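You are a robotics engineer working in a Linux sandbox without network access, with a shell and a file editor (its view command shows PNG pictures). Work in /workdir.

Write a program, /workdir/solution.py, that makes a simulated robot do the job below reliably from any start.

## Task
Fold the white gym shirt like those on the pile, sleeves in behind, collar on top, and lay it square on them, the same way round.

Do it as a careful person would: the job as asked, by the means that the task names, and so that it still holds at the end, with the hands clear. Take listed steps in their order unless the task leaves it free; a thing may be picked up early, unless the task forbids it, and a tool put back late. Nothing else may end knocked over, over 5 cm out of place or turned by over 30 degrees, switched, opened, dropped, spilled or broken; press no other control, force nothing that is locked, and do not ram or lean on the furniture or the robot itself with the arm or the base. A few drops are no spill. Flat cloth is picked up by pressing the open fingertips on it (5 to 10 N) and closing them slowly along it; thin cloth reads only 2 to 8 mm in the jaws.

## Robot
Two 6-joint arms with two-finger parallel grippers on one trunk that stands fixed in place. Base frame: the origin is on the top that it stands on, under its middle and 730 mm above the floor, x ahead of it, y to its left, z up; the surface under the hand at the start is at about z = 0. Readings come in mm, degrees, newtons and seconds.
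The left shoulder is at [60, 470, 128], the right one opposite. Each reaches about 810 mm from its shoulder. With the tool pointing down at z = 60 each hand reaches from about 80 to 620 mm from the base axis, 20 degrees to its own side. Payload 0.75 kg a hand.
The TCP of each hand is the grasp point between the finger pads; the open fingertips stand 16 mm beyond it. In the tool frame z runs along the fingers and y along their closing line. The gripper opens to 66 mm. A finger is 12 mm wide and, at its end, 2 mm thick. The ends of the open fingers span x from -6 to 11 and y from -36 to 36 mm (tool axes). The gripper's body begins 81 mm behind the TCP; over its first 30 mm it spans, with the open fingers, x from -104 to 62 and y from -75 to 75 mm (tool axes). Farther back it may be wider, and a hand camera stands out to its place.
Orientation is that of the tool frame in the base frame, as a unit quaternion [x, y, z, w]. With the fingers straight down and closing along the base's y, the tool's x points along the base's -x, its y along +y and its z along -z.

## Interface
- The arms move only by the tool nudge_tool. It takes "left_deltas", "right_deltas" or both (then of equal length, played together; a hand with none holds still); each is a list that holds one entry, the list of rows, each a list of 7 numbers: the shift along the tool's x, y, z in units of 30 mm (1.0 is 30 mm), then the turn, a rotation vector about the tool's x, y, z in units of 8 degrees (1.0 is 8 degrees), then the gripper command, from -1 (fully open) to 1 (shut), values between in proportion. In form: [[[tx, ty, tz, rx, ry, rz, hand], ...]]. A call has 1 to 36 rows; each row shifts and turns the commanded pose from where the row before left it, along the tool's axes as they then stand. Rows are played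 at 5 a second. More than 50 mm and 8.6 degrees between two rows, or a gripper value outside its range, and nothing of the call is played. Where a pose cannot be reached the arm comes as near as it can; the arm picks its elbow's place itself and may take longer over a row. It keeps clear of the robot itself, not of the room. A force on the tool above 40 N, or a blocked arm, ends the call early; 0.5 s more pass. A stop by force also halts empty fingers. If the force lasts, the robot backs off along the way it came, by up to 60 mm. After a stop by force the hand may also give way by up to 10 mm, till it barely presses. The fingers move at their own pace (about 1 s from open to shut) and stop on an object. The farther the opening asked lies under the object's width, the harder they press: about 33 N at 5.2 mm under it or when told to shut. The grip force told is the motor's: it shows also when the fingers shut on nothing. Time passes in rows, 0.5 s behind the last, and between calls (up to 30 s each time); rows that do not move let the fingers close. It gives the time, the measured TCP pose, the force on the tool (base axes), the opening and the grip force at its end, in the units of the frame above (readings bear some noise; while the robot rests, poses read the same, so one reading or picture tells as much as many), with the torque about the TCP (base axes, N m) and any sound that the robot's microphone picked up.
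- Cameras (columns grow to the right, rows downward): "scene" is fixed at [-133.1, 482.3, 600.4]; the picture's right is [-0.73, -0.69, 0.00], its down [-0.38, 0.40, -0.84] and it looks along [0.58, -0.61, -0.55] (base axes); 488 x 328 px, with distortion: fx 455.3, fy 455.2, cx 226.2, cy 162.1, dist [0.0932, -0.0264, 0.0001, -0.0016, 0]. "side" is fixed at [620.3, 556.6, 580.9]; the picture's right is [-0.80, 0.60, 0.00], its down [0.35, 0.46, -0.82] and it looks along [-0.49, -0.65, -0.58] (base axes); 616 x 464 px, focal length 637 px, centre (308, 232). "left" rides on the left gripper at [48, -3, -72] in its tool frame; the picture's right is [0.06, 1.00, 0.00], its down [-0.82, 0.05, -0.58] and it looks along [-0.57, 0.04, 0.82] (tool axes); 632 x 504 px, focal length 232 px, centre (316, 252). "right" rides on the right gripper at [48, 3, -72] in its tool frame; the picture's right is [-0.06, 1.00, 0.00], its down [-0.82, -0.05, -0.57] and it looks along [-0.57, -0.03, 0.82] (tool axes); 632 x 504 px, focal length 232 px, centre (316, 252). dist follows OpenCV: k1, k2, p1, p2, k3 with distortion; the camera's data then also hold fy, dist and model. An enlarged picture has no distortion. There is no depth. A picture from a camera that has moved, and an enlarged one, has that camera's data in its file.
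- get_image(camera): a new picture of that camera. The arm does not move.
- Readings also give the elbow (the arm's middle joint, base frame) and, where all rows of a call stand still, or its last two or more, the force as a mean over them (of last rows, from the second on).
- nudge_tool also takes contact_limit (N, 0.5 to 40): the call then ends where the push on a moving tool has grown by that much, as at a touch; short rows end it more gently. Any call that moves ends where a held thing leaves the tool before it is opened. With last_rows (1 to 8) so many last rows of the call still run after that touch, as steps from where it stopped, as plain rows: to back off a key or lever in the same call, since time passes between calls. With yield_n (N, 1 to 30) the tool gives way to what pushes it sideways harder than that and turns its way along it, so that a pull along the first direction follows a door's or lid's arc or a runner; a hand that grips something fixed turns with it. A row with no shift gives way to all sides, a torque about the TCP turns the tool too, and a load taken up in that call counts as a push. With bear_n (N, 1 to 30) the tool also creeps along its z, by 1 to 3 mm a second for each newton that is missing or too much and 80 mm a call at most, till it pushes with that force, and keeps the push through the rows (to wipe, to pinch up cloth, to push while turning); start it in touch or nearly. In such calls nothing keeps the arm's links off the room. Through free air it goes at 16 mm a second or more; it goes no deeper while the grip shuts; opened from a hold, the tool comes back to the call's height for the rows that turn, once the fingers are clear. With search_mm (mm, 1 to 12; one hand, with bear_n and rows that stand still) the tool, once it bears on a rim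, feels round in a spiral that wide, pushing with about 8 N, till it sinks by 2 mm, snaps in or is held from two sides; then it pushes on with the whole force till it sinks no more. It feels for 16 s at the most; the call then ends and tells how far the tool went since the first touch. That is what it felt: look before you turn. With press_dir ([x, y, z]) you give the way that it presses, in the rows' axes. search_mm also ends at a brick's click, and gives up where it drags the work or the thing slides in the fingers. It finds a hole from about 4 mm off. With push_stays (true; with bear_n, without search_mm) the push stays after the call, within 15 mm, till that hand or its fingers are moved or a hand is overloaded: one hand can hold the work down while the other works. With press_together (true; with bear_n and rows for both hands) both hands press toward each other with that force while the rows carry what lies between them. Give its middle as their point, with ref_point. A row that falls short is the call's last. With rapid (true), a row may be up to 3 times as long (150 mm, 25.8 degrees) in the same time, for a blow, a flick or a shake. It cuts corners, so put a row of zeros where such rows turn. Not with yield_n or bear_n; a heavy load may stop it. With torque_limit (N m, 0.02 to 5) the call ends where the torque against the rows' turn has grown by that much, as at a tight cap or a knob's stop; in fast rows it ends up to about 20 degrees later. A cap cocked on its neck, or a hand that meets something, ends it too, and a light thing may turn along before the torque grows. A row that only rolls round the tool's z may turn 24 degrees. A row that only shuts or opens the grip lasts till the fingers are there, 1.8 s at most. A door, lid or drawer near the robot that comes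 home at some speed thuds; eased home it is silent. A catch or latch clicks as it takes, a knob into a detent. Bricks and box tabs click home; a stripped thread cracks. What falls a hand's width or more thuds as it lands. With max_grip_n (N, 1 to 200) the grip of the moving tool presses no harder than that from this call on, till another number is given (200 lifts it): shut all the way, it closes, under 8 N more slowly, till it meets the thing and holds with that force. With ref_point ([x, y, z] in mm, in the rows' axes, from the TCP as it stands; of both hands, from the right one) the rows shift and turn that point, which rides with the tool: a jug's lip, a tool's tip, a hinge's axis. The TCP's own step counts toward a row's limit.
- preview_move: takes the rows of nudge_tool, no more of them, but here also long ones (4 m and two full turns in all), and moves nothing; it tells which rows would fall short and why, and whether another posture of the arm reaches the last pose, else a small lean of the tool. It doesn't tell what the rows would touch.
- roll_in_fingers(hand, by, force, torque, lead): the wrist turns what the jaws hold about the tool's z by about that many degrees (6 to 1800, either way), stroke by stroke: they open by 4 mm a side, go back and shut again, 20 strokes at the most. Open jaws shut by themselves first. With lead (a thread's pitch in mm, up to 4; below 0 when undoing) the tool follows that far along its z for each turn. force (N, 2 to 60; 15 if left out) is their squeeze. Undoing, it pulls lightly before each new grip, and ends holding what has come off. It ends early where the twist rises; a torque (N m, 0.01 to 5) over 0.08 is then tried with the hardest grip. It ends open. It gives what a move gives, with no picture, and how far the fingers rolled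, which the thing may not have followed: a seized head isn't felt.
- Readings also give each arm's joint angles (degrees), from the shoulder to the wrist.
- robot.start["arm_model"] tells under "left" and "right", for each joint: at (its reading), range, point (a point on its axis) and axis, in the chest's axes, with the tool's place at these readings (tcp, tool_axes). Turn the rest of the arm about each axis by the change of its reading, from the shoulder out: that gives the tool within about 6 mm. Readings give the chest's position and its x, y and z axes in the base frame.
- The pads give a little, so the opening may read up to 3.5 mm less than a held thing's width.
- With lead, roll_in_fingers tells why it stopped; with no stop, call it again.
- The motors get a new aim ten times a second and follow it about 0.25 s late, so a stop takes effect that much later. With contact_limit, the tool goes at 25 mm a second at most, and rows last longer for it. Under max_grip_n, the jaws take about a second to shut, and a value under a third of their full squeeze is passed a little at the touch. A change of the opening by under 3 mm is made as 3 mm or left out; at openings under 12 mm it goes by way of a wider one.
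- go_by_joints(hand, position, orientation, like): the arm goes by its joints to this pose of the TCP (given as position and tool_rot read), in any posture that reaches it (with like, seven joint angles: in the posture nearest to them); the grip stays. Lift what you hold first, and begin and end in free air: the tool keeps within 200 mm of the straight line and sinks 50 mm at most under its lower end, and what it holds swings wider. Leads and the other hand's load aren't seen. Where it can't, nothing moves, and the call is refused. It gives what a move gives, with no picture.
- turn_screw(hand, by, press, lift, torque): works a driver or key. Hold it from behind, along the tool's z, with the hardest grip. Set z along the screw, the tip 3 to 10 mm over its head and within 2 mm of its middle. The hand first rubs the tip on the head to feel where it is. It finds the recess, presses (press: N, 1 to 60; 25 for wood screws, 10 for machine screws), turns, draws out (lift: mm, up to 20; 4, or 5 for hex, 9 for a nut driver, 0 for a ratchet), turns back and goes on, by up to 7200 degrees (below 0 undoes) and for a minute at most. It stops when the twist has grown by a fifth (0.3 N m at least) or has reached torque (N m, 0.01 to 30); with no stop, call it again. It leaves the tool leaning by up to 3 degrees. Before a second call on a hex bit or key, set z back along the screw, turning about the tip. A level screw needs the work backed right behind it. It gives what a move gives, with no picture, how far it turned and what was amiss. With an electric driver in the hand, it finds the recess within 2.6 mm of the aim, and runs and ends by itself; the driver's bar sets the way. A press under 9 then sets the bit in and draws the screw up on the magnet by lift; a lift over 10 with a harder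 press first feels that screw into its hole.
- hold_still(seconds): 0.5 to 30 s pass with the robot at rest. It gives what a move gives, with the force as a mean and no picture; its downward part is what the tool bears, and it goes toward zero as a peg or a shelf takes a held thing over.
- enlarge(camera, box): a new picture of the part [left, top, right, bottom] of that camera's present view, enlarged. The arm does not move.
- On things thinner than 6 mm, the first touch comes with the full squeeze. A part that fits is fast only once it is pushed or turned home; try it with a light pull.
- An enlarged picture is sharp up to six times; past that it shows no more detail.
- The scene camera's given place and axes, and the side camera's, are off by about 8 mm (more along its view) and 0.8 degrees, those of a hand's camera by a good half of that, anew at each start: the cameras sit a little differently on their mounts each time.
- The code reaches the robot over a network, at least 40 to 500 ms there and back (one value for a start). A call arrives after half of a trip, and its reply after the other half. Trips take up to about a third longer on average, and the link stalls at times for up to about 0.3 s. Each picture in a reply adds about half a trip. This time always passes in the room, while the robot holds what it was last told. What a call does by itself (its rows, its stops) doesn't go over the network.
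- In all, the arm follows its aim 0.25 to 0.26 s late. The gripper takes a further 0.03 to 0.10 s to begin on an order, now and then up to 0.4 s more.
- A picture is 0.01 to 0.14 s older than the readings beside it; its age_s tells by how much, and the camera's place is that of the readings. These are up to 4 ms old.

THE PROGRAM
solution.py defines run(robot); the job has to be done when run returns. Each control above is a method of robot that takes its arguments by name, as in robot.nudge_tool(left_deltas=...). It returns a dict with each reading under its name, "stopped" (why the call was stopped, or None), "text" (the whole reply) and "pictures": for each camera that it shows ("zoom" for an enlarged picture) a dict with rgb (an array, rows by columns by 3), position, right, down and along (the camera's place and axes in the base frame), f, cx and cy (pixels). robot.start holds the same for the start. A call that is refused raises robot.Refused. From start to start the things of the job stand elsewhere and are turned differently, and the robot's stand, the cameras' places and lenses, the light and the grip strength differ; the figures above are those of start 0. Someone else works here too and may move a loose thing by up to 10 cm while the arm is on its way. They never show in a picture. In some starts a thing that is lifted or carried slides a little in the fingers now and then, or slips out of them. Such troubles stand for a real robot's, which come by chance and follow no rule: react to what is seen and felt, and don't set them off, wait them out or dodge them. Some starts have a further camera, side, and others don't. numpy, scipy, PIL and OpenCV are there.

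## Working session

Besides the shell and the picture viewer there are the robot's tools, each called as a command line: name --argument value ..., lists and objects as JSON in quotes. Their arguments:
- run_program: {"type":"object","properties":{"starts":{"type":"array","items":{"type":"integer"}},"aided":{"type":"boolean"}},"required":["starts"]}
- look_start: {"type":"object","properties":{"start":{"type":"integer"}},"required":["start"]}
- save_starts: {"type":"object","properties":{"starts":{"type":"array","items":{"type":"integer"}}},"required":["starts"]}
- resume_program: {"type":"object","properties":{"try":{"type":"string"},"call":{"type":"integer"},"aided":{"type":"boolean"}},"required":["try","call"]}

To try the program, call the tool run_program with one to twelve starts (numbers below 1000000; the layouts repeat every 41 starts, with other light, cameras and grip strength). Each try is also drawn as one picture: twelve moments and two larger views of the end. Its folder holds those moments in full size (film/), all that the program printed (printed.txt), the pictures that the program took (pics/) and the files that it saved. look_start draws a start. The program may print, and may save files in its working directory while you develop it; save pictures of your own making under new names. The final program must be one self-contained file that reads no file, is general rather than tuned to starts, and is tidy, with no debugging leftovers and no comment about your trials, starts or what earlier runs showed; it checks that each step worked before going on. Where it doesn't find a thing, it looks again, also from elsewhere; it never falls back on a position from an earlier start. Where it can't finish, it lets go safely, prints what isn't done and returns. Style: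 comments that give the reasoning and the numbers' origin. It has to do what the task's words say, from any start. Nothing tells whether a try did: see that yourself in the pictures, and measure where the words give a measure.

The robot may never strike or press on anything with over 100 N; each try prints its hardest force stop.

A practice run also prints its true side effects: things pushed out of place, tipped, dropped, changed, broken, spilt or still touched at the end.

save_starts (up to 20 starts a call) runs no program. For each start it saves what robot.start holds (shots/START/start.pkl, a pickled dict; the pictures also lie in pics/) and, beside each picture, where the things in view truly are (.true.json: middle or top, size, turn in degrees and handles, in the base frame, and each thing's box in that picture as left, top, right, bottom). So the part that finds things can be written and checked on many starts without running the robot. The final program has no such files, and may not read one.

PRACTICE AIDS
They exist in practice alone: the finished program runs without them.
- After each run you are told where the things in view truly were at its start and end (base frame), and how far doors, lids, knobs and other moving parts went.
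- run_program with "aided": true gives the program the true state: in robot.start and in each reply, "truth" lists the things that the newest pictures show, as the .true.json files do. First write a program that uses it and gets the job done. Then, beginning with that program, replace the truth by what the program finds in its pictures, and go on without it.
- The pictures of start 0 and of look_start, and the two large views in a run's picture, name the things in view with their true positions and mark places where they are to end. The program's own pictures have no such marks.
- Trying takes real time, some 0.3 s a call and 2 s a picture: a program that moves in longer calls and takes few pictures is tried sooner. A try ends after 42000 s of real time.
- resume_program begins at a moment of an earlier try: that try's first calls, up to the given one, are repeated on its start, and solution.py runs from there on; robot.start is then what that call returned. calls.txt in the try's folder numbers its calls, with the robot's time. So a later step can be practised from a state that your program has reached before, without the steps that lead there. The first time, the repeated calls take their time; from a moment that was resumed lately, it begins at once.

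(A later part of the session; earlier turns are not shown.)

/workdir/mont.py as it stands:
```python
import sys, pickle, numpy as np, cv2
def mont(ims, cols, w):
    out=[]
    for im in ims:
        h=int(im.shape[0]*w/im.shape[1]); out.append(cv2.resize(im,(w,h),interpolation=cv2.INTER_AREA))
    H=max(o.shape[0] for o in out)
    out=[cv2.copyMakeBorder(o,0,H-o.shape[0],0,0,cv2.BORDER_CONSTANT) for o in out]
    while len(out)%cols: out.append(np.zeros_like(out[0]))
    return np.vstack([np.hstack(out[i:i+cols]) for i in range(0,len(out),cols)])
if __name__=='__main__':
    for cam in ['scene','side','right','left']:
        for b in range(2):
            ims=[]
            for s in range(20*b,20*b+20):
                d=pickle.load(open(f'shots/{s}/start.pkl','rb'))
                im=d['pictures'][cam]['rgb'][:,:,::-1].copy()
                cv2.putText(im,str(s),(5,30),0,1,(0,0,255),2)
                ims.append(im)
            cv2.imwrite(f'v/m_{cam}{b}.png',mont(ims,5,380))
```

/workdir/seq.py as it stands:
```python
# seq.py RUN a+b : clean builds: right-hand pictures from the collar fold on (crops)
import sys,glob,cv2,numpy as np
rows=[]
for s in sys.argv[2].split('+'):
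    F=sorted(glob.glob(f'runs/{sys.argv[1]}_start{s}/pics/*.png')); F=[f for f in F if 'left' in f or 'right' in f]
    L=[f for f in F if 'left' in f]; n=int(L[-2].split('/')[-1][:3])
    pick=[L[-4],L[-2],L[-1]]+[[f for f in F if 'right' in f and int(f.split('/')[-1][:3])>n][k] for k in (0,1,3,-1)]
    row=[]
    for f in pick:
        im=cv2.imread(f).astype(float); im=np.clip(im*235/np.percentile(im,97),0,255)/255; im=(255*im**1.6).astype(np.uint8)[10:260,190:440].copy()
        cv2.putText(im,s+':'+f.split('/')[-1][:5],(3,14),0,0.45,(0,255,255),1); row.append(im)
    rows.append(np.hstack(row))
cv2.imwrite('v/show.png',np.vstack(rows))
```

save_starts --starts '[99220,423246,587945,334935,602871,399144,348142,757036,131993,669012,251593,633591]'

```text
shots/99220: start.pkl, pics/000_scene.true.json, pics/000_right.true.json, pics/000_left.true.json, pics/000_side.true.json
shots/423246: start.pkl, pics/000_scene.true.json, pics/000_right.true.json, pics/000_left.true.json, pics/000_side.true.json
shots/587945: start.pkl, pics/000_scene.true.json, pics/000_right.true.json, pics/000_left.true.json, pics/000_side.true.json
shots/334935: start.pkl, pics/000_scene.true.json, pics/000_right.true.json, pics/000_left.true.json, pics/000_side.true.json
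shots/602871: start.pkl, pics/000_scene.true.json, pics/000_right.true.json, pics/000_left.true.json, pics/000_side.true.json
shots/399144: start.pkl, pics/000_scene.true.json, pics/000_right.true.json, pics/000_left.true.json, pics/000_side.true.json
shots/348142: start.pkl, pics/000_scene.true.json, pics/000_right.true.json, pics/000_left.true.json, pics/000_side.true.json
shots/757036: start.pkl, pics/000_scene.true.json, pics/000_right.true.json, pics/000_left.true.json, pics/000_side.true.json
shots/131993: start.pkl, pics/000_scene.true.json, pics/000_right.true.json, pics/000_left.true.json, pics/000_side.true.json
shots/669012: start.pkl, pics/000_scene.true.json, pics/000_right.true.json, pics/000_left.true.json, pics/000_side.true.json
shots/251593: start.pkl, pics/000_scene.true.json, pics/000_right.true.json, pics/000_left.true.json, pics/000_side.true.json
shots/633591: start.pkl, pics/000_scene.true.json, pics/000_right.true.json, pics/000_left.true.json, pics/000_side.true.json
```

```bash
cd /workdir; python3 meas.py 066
```

```text
066_start131993 size 235 x 194 past collar/left/near/right   4   0   2   4 The shirt lies folded on the pile.
066_start251593 size 238 x 201 past collar/left/near/right  -2   6  10   6 The shirt lies folded on the pile.
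066_start334935 size 242 x 194 past collar/left/near/right   4  10  10  -4 The shirt lies folded on the pile.
066_start348142 size 230 x 201 past collar/left/near/right  -6  10   8   2 The shirt lies folded on the pile.
066_start399144 size 230 x 195 past collar/left/near/right  -2   6   2   0 The shirt lies folded on the pile.
066_start423246 size 237 x 202 past collar/left/near/right   6   8   2   6 The shirt lies folded on the pile.
066_start587945 size 232 x 191 past collar/left/near/right   2   2   2   0 The shirt lies folded on the pile.
066_start602871 size 240 x 188 past collar/left/near/right  10   0   2  -2 The shirt lies folded on the pile.
066_start633591 size 228 x 195 past collar/left/near/right  -4  -2   4   8 The shirt lies folded on the pile.
066_start669012 size 242 x 197 past collar/left/near/right  -0  10  14  -2 The shirt lies folded on the pile.
066_start757036 size 240 x 197 past collar/left/near/right   8   0   4   8 The shirt lies folded on the pile.
066_start99220 size 234 x 190 past collar/left/near/right   2   0   2   0 The shirt lies folded on the pile.
```

View /workdir/v/show.png

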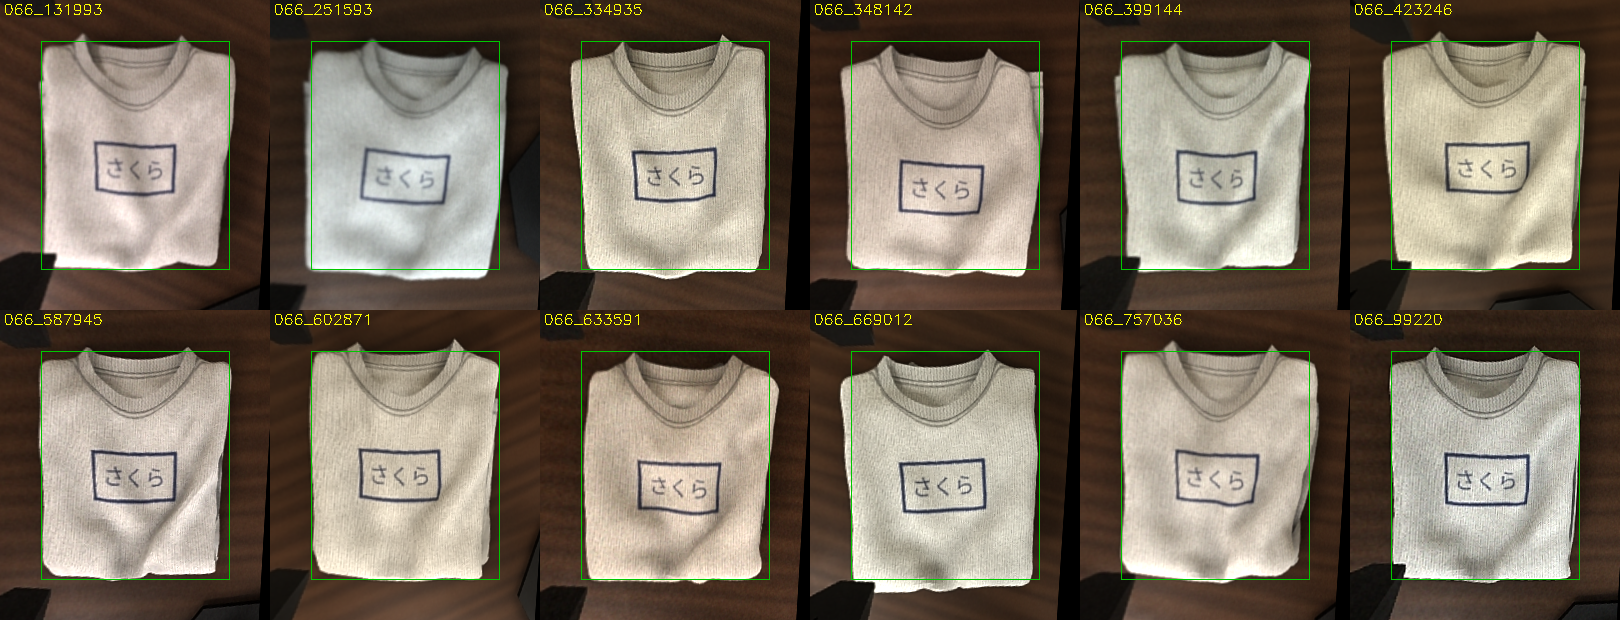

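```bash
cd /workdir; cmp solution.py final_062.py && echo same
```

```text
same
```

run_program --starts '[706162,175992,966104,97479,963975,492312,982386,228766,551437,982390,951109,619339]'

```text
start 706162: the program ran to its end; ended at 164 s after 119 calls; force stops 0; side effects: none; picture: runs/068_start706162/film.png
truly, at the start (base frame, mm): white gym shirt middle [371.0, 116.0, 2.0], its own corners (two of the hem, then the upper outer ends) [[114.0, -8.0, 2.0], [172.0, 320.0, 2.0], [528.0, 345.0, 3.0], [440.0, -153.0, 3.0]], the middle of its top edge [571.0, 81.0, 2.0], 100% lying open; folded gym shirt middle [211.0, -263.0, 31.0], turned -104.0 degrees; folded gym shirt middle [218.0, -275.0, 10.0], turned -106.0 degrees; peg basket middle [362.0, 570.0, 35.0], turned -90.0 degrees
truly, at the end (base frame, mm): white gym shirt middle [205.0, -256.0, 53.0], its own corners (two of the hem, then the upper outer ends) [[289.0, -238.0, 51.0], [275.0, -307.0, 49.0], [254.0, -209.0, 51.0], [247.0, -287.0, 51.0]], the middle of its top edge [314.0, -294.0, 43.0], 27% lying open; folded gym shirt middle [210.0, -263.0, 31.0], turned -103.0 degrees; folded gym shirt middle [218.0, -275.0, 10.0], turned -106.0 degrees; peg basket middle [362.0, 570.0, 35.0], turned -90.0 degrees
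The shirt lies folded on the pile.

start 175992: the program ran to its end; ended at 159 s after 124 calls; force stops 0; side effects: none; picture: runs/068_start175992/film.png
truly, at the start (base frame, mm): white gym shirt middle [344.0, 62.0, 2.0], its own corners (two of the hem, then the upper outer ends) [[106.0, -95.0, 2.0], [120.0, 238.0, 2.0], [470.0, 309.0, 3.0], [448.0, -195.0, 3.0]], the middle of its top edge [547.0, 53.0, 2.0], 100% lying open; folded gym shirt middle [274.0, -377.0, 31.0], turned -79.0 degrees; folded gym shirt middle [288.0, -376.0, 10.0], turned -82.0 degrees; peg basket middle [362.0, 520.0, 35.0], turned -90.0 degrees
truly, at the end (base frame, mm): white gym shirt middle [271.0, -379.0, 54.0], its own corners (two of the hem, then the upper outer ends) [[345.0, -338.0, 50.0], [350.0, -398.0, 50.0], [306.0, -322.0, 51.0], [309.0, -395.0, 52.0]], the middle of its top edge [383.0, -372.0, 43.0], 27% lying open; folded gym shirt middle [274.0, -377.0, 31.0], turned -79.0 degrees; peg basket middle [362.0, 520.0, 35.0], turned -90.0 degrees; folded gym shirt middle [288.0, -376.0, 10.0], turned -82.0 degrees
The shirt lies folded on the pile.

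start 966104: the program ran to its end; ended at 167 s after 119 calls; force stops 0; side effects: none; picture: runs/068_start966104/film.png
truly, at the start (base frame, mm): white gym shirt middle [356.0, 144.0, 2.0], its own corners (two of the hem, then the upper outer ends) [[94.0, 31.0, 2.0], [166.0, 356.0, 2.0], [522.0, 365.0, 3.0], [414.0, -127.0, 3.0]], the middle of its top edge [554.0, 100.0, 2.0], 100% lying open; folded gym shirt middle [298.0, -245.0, 31.0], turned -100.0 degrees; folded gym shirt middle [306.0, -259.0, 10.0], turned -102.0 degrees; peg basket middle [362.0, 570.0, 35.0], turned -90.0 degrees
truly, at the end (base frame, mm): white gym shirt middle [294.0, -239.0, 54.0], its own corners (two of the hem, then the upper outer ends) [[387.0, -222.0, 51.0], [377.0, -280.0, 51.0], [336.0, -196.0, 51.0], [326.0, -295.0, 58.0]], the middle of its top edge [397.0, -268.0, 44.0], 26% lying open; folded gym shirt middle [297.0, -245.0, 31.0], turned -100.0 degrees; folded gym shirt middle [306.0, -259.0, 10.0], turned -102.0 degrees; peg basket middle [362.0, 570.0, 35.0], turned -90.0 degrees
The shirt lies folded on the pile.

start 97479: the program ran to its end; ended at 174 s after 119 calls; force stops 0; side effects: none; picture: runs/068_start97479/film.png
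truly, at the start (base frame, mm): white gym shirt middle [429.0, 44.0, 2.0], its own corners (two of the hem, then the upper outer ends) [[175.0, -86.0, 2.0], [225.0, 243.0, 2.0], [580.0, 277.0, 3.0], [505.0, -222.0, 3.0]], the middle of its top edge [630.0, 14.0, 2.0], 100% lying open; peg basket middle [362.0, 470.0, 35.0], turned -90.0 degrees; folded gym shirt middle [310.0, -362.0, 31.0], turned -88.0 degrees; folded gym shirt middle [321.0, -370.0, 10.0], turned -91.0 degrees
truly, at the end (base frame, mm): white gym shirt middle [305.0, -363.0, 54.0], its own corners (two of the hem, then the upper outer ends) [[391.0, -335.0, 51.0], [382.0, -389.0, 51.0], [320.0, -368.0, 48.0], [343.0, -425.0, 57.0]], the middle of its top edge [424.0, -352.0, 43.0], 28% lying open; peg basket middle [362.0, 470.0, 35.0], turned -90.0 degrees; folded gym shirt middle [310.0, -362.0, 31.0], turned -88.0 degrees; folded gym shirt middle [321.0, -370.0, 10.0], turned -91.0 degrees
The shirt lies folded on the pile.

start 963975: the program ran to its end; ended at 217 s after 119 calls; force stops 0; side effects: none; picture: runs/068_start963975/film.png
truly, at the start (base frame, mm): white gym shirt middle [343.0, 118.0, 2.0], its own corners (two of the hem, then the upper outer ends) [[82.0, 2.0, 2.0], [150.0, 328.0, 2.0], [507.0, 342.0, 3.0], [404.0, -153.0, 3.0]], the middle of its top edge [542.0, 77.0, 2.0], 100% lying open; folded gym shirt middle [435.0, -301.0, 31.0], turned -102.0 degrees; folded gym shirt middle [443.0, -314.0, 10.0], turned -104.0 degrees; peg basket middle [362.0, 520.0, 35.0], turned -90.0 degrees
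truly, at the end (base frame, mm): white gym shirt middle [420.0, -304.0, 53.0], its own corners (two of the hem, then the upper outer ends) [[510.0, -292.0, 51.0], [500.0, -349.0, 50.0], [458.0, -266.0, 50.0], [450.0, -363.0, 56.0]], the middle of its top edge [530.0, -331.0, 43.0], 27% lying open; folded gym shirt middle [435.0, -301.0, 31.0], turned -102.0 degrees; peg basket middle [362.0, 520.0, 35.0], turned -90.0 degrees; folded gym shirt middle [443.0, -314.0, 10.0], turned -104.0 degrees
The shirt lies folded on the pile.

start 492312: the program ran to its end; ended at 195 s after 119 calls; force stops 0; side effects: none; picture: runs/068_start492312/film.png
truly, at the start (base frame, mm): white gym shirt middle [362.0, 65.0, 2.0], its own corners (two of the hem, then the upper outer ends) [[82.0, 11.0, 2.0], [221.0, 313.0, 2.0], [571.0, 247.0, 3.0], [360.0, -212.0, 3.0]], the middle of its top edge [546.0, -19.0, 2.0], 100% lying open; folded gym shirt middle [321.0, -415.0, 31.0], turned -108.0 degrees; peg basket middle [362.0, 470.0, 35.0], turned -90.0 degrees; folded gym shirt middle [327.0, -424.0, 10.0], turned -111.0 degrees
truly, at the end (base frame, mm): white gym shirt middle [320.0, -415.0, 54.0], its own corners (two of the hem, then the upper outer ends) [[411.0, -421.0, 52.0], [395.0, -473.0, 50.0], [357.0, -401.0, 56.0], [341.0, -475.0, 56.0]], the middle of its top edge [430.0, -438.0, 43.0], 27% lying open; peg basket middle [362.0, 470.0, 35.0], turned -90.0 degrees; folded gym shirt middle [321.0, -415.0, 31.0], turned -108.0 degrees; folded gym shirt middle [327.0, -424.0, 10.0], turned -111.0 degrees
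The shirt lies folded on the pile.

start 982386: the program ran to its end; ended at 167 s after 119 calls; force stops 0; side effects: none; picture: runs/068_start982386/film.png
truly, at the start (base frame, mm): white gym shirt middle [456.0, 48.0, 2.0], its own corners (two of the hem, then the upper outer ends) [[231.0, -127.0, 2.0], [218.0, 206.0, 2.0], [561.0, 305.0, 3.0], [581.0, -200.0, 3.0]], the middle of its top edge [659.0, 56.0, 2.0], 100% lying open; peg basket middle [362.0, 520.0, 35.0], turned -90.0 degrees; folded gym shirt middle [398.0, -356.0, 31.0], turned -99.0 degrees; folded gym shirt middle [406.0, -371.0, 10.0], turned -102.0 degrees
truly, at the end (base frame, mm): white gym shirt middle [380.0, -355.0, 53.0], its own corners (two of the hem, then the upper outer ends) [[469.0, -352.0, 52.0], [452.0, -398.0, 50.0], [431.0, -311.0, 51.0], [406.0, -419.0, 55.0]], the middle of its top edge [494.0, -371.0, 43.0], 27% lying open; folded gym shirt middle [398.0, -356.0, 31.0], turned -99.0 degrees; peg basket middle [362.0, 520.0, 35.0], turned -90.0 degrees; folded gym shirt middle [406.0, -371.0, 10.0], turned -102.0 degrees
The shirt lies folded on the pile.

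start 228766: the program ran to its end; ended at 196 s after 129 calls; force stops 0; side effects: none; picture: runs/068_start228766/film.png
truly, at the start (base frame, mm): white gym shirt middle [311.0, 72.0, 2.0], its own corners (two of the hem, then the upper outer ends) [[72.0, -83.0, 2.0], [88.0, 249.0, 2.0], [438.0, 318.0, 3.0], [413.0, -186.0, 3.0]], the middle of its top edge [514.0, 62.0, 2.0], 100% lying open; peg basket middle [312.0, 470.0, 35.0], turned -90.0 degrees; folded gym shirt middle [315.0, -386.0, 31.0], turned -80.0 degrees; folded gym shirt middle [328.0, -385.0, 10.0], turned -83.0 degrees
truly, at the end (base frame, mm): white gym shirt middle [304.0, -386.0, 54.0], its own corners (two of the hem, then the upper outer ends) [[389.0, -362.0, 47.0], [389.0, -409.0, 51.0], [317.0, -343.0, 51.0], [330.0, -399.0, 51.0]], the middle of its top edge [416.0, -367.0, 43.0], 26% lying open; peg basket middle [312.0, 470.0, 35.0], turned -90.0 degrees; folded gym shirt middle [314.0, -386.0, 31.0], turned -80.0 degrees; folded gym shirt middle [328.0, -385.0, 10.0], turned -83.0 degrees
The shirt lies folded on the pile.

start 551437: the program ran to its end; ended at 188 s after 119 calls; force stops 0; side effects: none; picture: runs/068_start551437/film.png
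truly, at the start (base frame, mm): white gym shirt middle [404.0, 129.0, 2.0], its own corners (two of the hem, then the upper outer ends) [[210.0, -80.0, 2.0], [144.0, 247.0, 2.0], [467.0, 399.0, 3.0], [566.0, -95.0, 3.0]], the middle of its top edge [603.0, 169.0, 2.0], 100% lying open; peg basket middle [362.0, 520.0, 35.0], turned -90.0 degrees; folded gym shirt middle [211.0, -249.0, 31.0], turned -77.0 degrees; folded gym shirt middle [225.0, -248.0, 10.0], turned -79.0 degrees
truly, at the end (base frame, mm): white gym shirt middle [209.0, -249.0, 54.0], its own corners (two of the hem, then the upper outer ends) [[280.0, -210.0, 51.0], [286.0, -261.0, 50.0], [244.0, -205.0, 51.0], [266.0, -276.0, 57.0]], the middle of its top edge [325.0, -232.0, 42.0], 28% lying open; folded gym shirt middle [211.0, -249.0, 31.0], turned -77.0 degrees; folded gym shirt middle [225.0, -248.0, 10.0], turned -79.0 degrees; peg basket middle [362.0, 520.0, 35.0], turned -90.0 degrees
The shirt lies folded on the pile.

start 982390: the program ran to its end; ended at 165 s after 119 calls; force stops 0; side effects: none; picture: runs/068_start982390/film.png
truly, at the start (base frame, mm): white gym shirt middle [327.0, 107.0, 2.0], its own corners (two of the hem, then the upper outer ends) [[100.0, -66.0, 2.0], [91.0, 267.0, 2.0], [435.0, 363.0, 3.0], [449.0, -142.0, 3.0]], the middle of its top edge [530.0, 113.0, 2.0], 100% lying open; peg basket middle [312.0, 470.0, 35.0], turned -90.0 degrees; folded gym shirt middle [337.0, -442.0, 31.0], turned -112.0 degrees; folded gym shirt middle [342.0, -448.0, 10.0], turned -115.0 degrees
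truly, at the end (base frame, mm): white gym shirt middle [332.0, -442.0, 53.0], its own corners (two of the hem, then the upper outer ends) [[428.0, -447.0, 52.0], [396.0, -495.0, 50.0], [390.0, -415.0, 57.0], [341.0, -506.0, 55.0]], the middle of its top edge [434.0, -482.0, 43.0], 27% lying open; peg basket middle [312.0, 470.0, 35.0], turned -90.0 degrees; folded gym shirt middle [336.0, -442.0, 31.0], turned -112.0 degrees; folded gym shirt middle [342.0, -448.0, 10.0], turned -115.0 degrees
The shirt lies folded on the pile.

start 951109: the program ran to its end; ended at 160 s after 119 calls; force stops 0; side effects: none; picture: runs/068_start951109/film.png
truly, at the start (base frame, mm): white gym shirt middle [380.0, 185.0, 2.0], its own corners (two of the hem, then the upper outer ends) [[195.0, -33.0, 2.0], [115.0, 290.0, 2.0], [431.0, 457.0, 3.0], [552.0, -33.0, 3.0]], the middle of its top edge [577.0, 233.0, 2.0], 100% lying open; peg basket middle [312.0, 570.0, 35.0], turned -90.0 degrees; folded gym shirt middle [168.0, -194.0, 31.0], turned -120.0 degrees; folded gym shirt middle [171.0, -202.0, 10.0], turned -122.0 degrees
truly, at the end (base frame, mm): white gym shirt middle [157.0, -189.0, 54.0], its own corners (two of the hem, then the upper outer ends) [[251.0, -217.0, 55.0], [215.0, -276.0, 51.0], [189.0, -167.0, 50.0], [173.0, -242.0, 56.0]], the middle of its top edge [255.0, -239.0, 46.0], 28% lying open; folded gym shirt middle [168.0, -194.0, 31.0], turned -120.0 degrees; folded gym shirt middle [171.0, -202.0, 10.0], turned -122.0 degrees; peg basket middle [312.0, 570.0, 35.0], turned -90.0 degrees
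The shirt lies folded on the pile.

start 619339: the program ran to its end; ended at 226 s after 129 calls; force stops 0; side effects: none; picture: runs/068_start619339/film.png
truly, at the start (base frame, mm): white gym shirt middle [378.0, 128.0, 2.0], its own corners (two of the hem, then the upper outer ends) [[140.0, -30.0, 2.0], [153.0, 303.0, 2.0], [503.0, 376.0, 3.0], [483.0, -129.0, 3.0]], the middle of its top edge [581.0, 120.0, 2.0], 100% lying open; folded gym shirt middle [211.0, -167.0, 31.0], turned -68.0 degrees; folded gym shirt middle [224.0, -169.0, 10.0], turned -71.0 degrees; peg basket middle [362.0, 570.0, 35.0], turned -90.0 degrees
truly, at the end (base frame, mm): white gym shirt middle [207.0, -167.0, 53.0], its own corners (two of the hem, then the upper outer ends) [[272.0, -107.0, 49.0], [294.0, -164.0, 51.0], [236.0, -107.0, 51.0], [262.0, -194.0, 55.0]], the middle of its top edge [322.0, -140.0, 42.0], 29% lying open; folded gym shirt middle [209.0, -168.0, 31.0], turned -68.0 degrees; folded gym shirt middle [224.0, -169.0, 10.0], turned -71.0 degrees; peg basket middle [362.0, 570.0, 35.0], turned -90.0 degrees
The shirt lies folded on the pile.
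```

save_starts --starts '[706162,175992,966104,97479,963975,492312,982386,228766,551437,982390,951109,619339]'

```text
shots/706162: start.pkl, pics/000_scene.true.json, pics/000_right.true.json, pics/000_left.true.json, pics/000_side.true.json
shots/175992: start.pkl, pics/000_scene.true.json, pics/000_right.true.json, pics/000_left.true.json, pics/000_side.true.json
shots/966104: start.pkl, pics/000_scene.true.json, pics/000_right.true.json, pics/000_left.true.json, pics/000_side.true.json
shots/97479: start.pkl, pics/000_scene.true.json, pics/000_right.true.json, pics/000_left.true.json, pics/000_side.true.json
shots/963975: start.pkl, pics/000_scene.true.json, pics/000_right.true.json, pics/000_left.true.json, pics/000_side.true.json
shots/492312: start.pkl, pics/000_scene.true.json, pics/000_right.true.json, pics/000_left.true.json, pics/000_side.true.json
shots/982386: start.pkl, pics/000_scene.true.json, pics/000_right.true.json, pics/000_left.true.json, pics/000_side.true.json
shots/228766: start.pkl, pics/000_scene.true.json, pics/000_right.true.json, pics/000_left.true.json, pics/000_side.true.json
shots/551437: start.pkl, pics/000_scene.true.json, pics/000_right.true.json, pics/000_left.true.json, pics/000_side.true.json
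shots/982390: start.pkl, pics/000_scene.true.json, pics/000_right.true.json, pics/000_left.true.json, pics/000_side.true.json
shots/951109: start.pkl, pics/000_scene.true.json, pics/000_right.true.json, pics/000_left.true.json, pics/000_side.true.json
shots/619339: start.pkl, pics/000_scene.true.json, pics/000_right.true.json, pics/000_left.true.json, pics/000_side.true.json
```

```bash
cd /workdir; R=$(ls runs | tail -1 | cut -c1-3); echo $R; python3 meas.py $R
```

```text
068
068_start175992 size 236 x 185 past collar/left/near/right  12  -4  -6  -0 The shirt lies folded on the pile.
068_start228766 size 233 x 180 past collar/left/near/right  -0  -4   4  -6 The shirt lies folded on the pile.
068_start492312 size 229 x 196 past collar/left/near/right   4   6  -4   0 The shirt lies folded on the pile.
068_start551437 size 233 x 202 past collar/left/near/right   6   4  -2   8 The shirt lies folded on the pile.
068_start619339 size 235 x 205 past collar/left/near/right   6   4   0  12 The shirt lies folded on the pile.
068_start706162 size 233 x 188 past collar/left/near/right   2   4   2  -4 The shirt lies folded on the pile.
068_start951109 size 229 x 204 past collar/left/near/right  -8   8   8   8 The shirt lies folded on the pile.
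068_start963975 size 230 x 189 past collar/left/near/right  -8  -4   8   4 The shirt lies folded on the pile.
068_start966104 size 225 x 192 past collar/left/near/right  -2   6  -2  -2 The shirt lies folded on the pile.
068_start97479 size 240 x 186 past collar/left/near/right  10   0   2  -4 The shirt lies folded on the pile.
068_start982386 size 238 x 188 past collar/left/near/right  -6  -2  14   0 The shirt lies folded on the pile.
068_start982390 size 231 x 187 past collar/left/near/right  -0  -2   2   0 The shirt lies folded on the pile.
```

View /workdir/v/show.png

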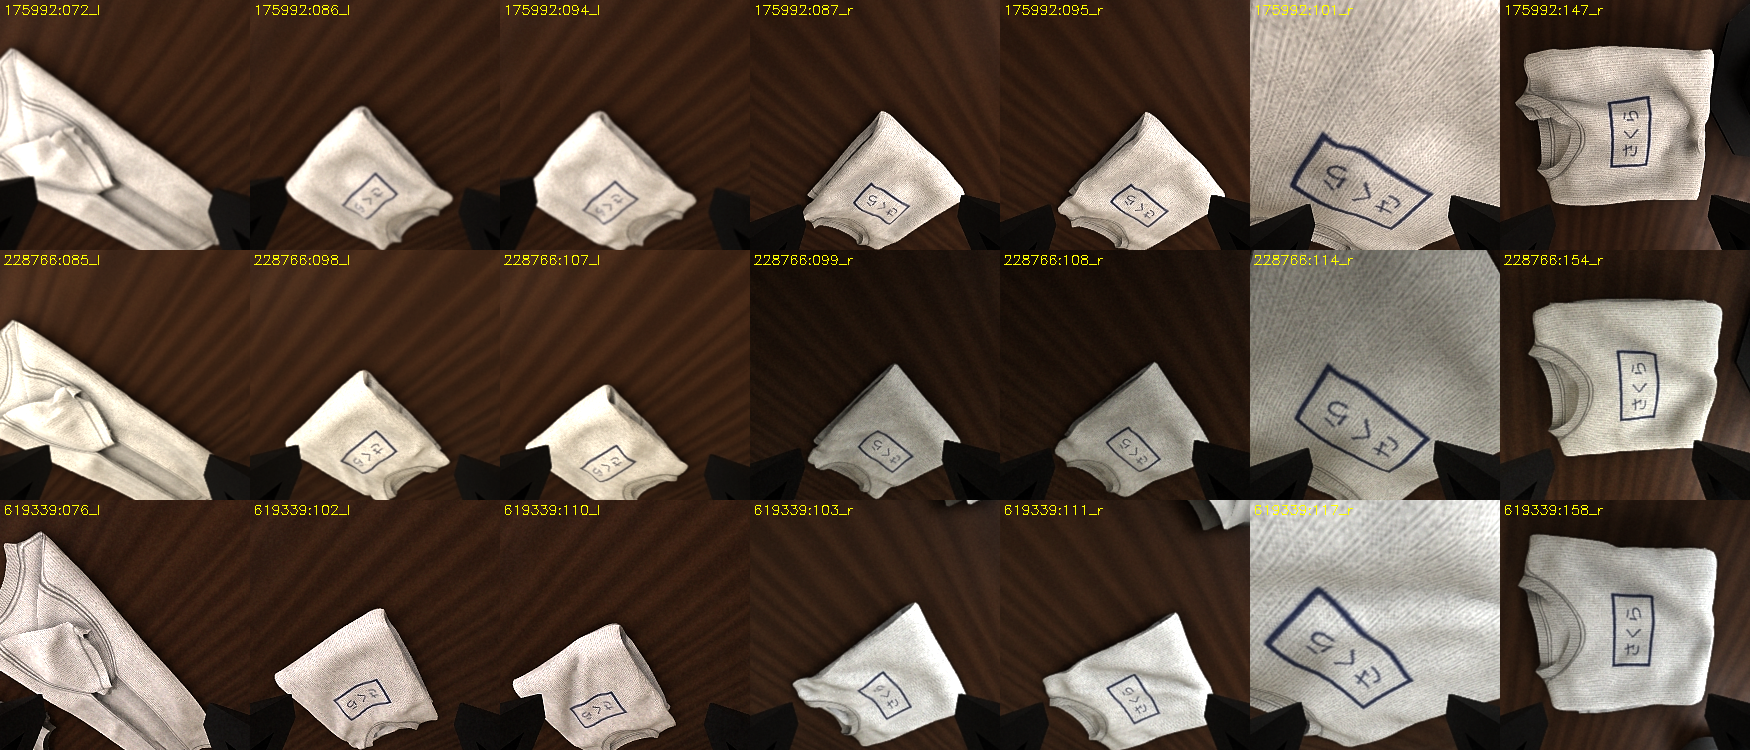

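```bash
cd /workdir; cmp solution.py final_062.py && echo same
python3 - <<'EOF'
import glob,re,difflib
def sig(d):
    return ''.join({'nudge_tool':'n','get_image':'I','preview_move':'p'}[l.split()[-1]] for l in open(d+'/calls.txt'))
for d in sorted(glob.glob('runs/062_*')+glob.glob('runs/066_*')+glob.glob('runs/068_*')):
    s=sig(d)
    if len(s)!=119 or d.endswith('97479'): print(d[5:].ljust(16),len(s),s[21:])
EOF
python3 seq.py 068 175992+228766+619339
```

```text
same
062_start221103  128 nnnnIInIInnnnnnIInIInnnnnnIInInIInnnnIInIInnnnnnIInnnnnIInnInInnnnInInInnnnInInInnnnpnInInInInInInInInnppnI
062_start233962  120 nnnnIInIInnnnnnIInIInnnnnnIInInIInnnnIInIInnnnnnIInnnnnnIInnInInnnnInInInnnnpnInInInInInInInInnppnI
062_start91595   127 nnnnIInIInnnnnnIInIInnnnnnIInInIInnnnIInIInnnnnnIInnnnnIInnIpnnnnnnInInnnnInInInnnnpnInInInInInInInInnppnI
066_start334935  127 nnnnIInIInnnnnnIInIInnnnnnIInInIInnnnIInIInnnnnnIInnnnnIInnIpnnnnnnInInnnnInInInnnnpnInInInInInInInInnppnI
066_start348142  124 nnnnIInIInnnnnnIInIInnnnnnIInInIInnnnIInIInnnnnnnnnnnIInnnnnIInnInInnnnInInInnnnpnInInInInInInInInnppnI
068_start175992  124 nnnnIInIInnnnnnIInIInnnnnnIInInIInnnnIInIInnnnnnIInnnnnIInnInInnnnInInInnnnppnInInInInInInInInnpppppnnI
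068_start228766  129 nnnnIInIInnnnnnnnnnnnnnnnIInIInnnnnnIInInIInnnnIInIInnnnnnIInnnnnIInnInInnnnInInInnnnpnInInInInInInInInnppnI
068_start619339  129 nnnnIInIInnnnnnIInIInnnnnnIInInIInnnnIInIInnnnnnnnnnnnnnnnIInnnnnIInnInInnnnInInInnnnpnInInInInInInInInnppnI
068_start97479   119 nnnnIInIInnnnnnIInIInnnnnnIInInIInnnnIInIInnnnnnIInnnnnIInnInInnnnInInInnnnpnInInInInInInInInnppnI
```

View /workdir/v/show.png

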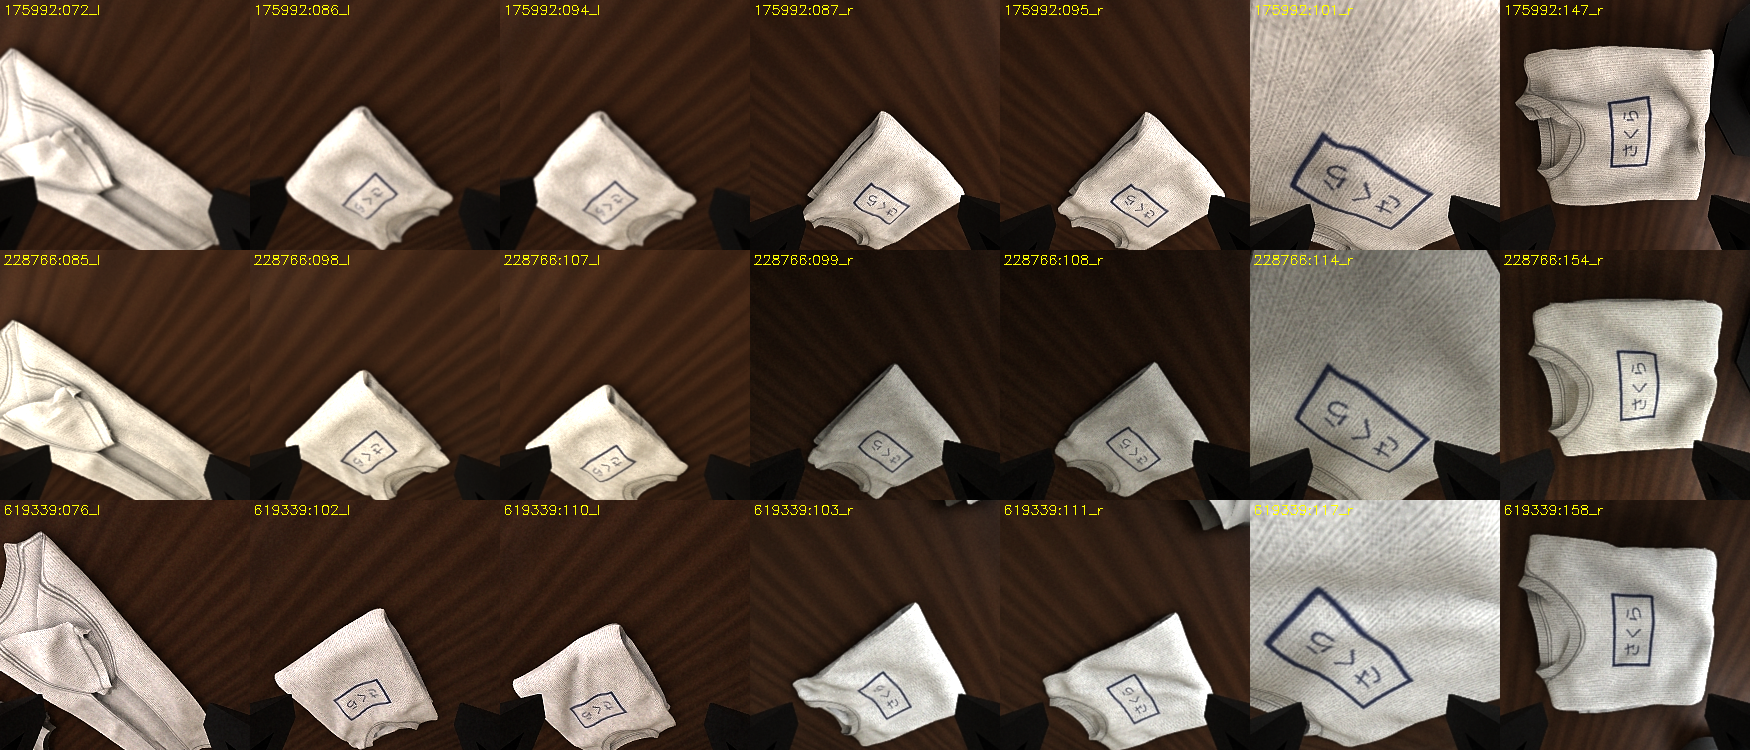

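```bash
cd /workdir && cmp solution.py final_062.py && echo same; wc -l solution.py; ls runs | tail -5; python3 -c "
for s in [862224, 682482, 45753, 713931, 154971, 520119, 186406, 501688, 36122, 16827, 957945, 41*7001+40]: print(s, s%41)"
```

```text
same
1557 solution.py
068_start963975
068_start966104
068_start97479
068_start982386
068_start982390
862224 35
682482 37
45753 38
713931 39
154971 32
520119 34
186406 20
501688 12
36122 1
16827 17
957945 21
287081 40
```

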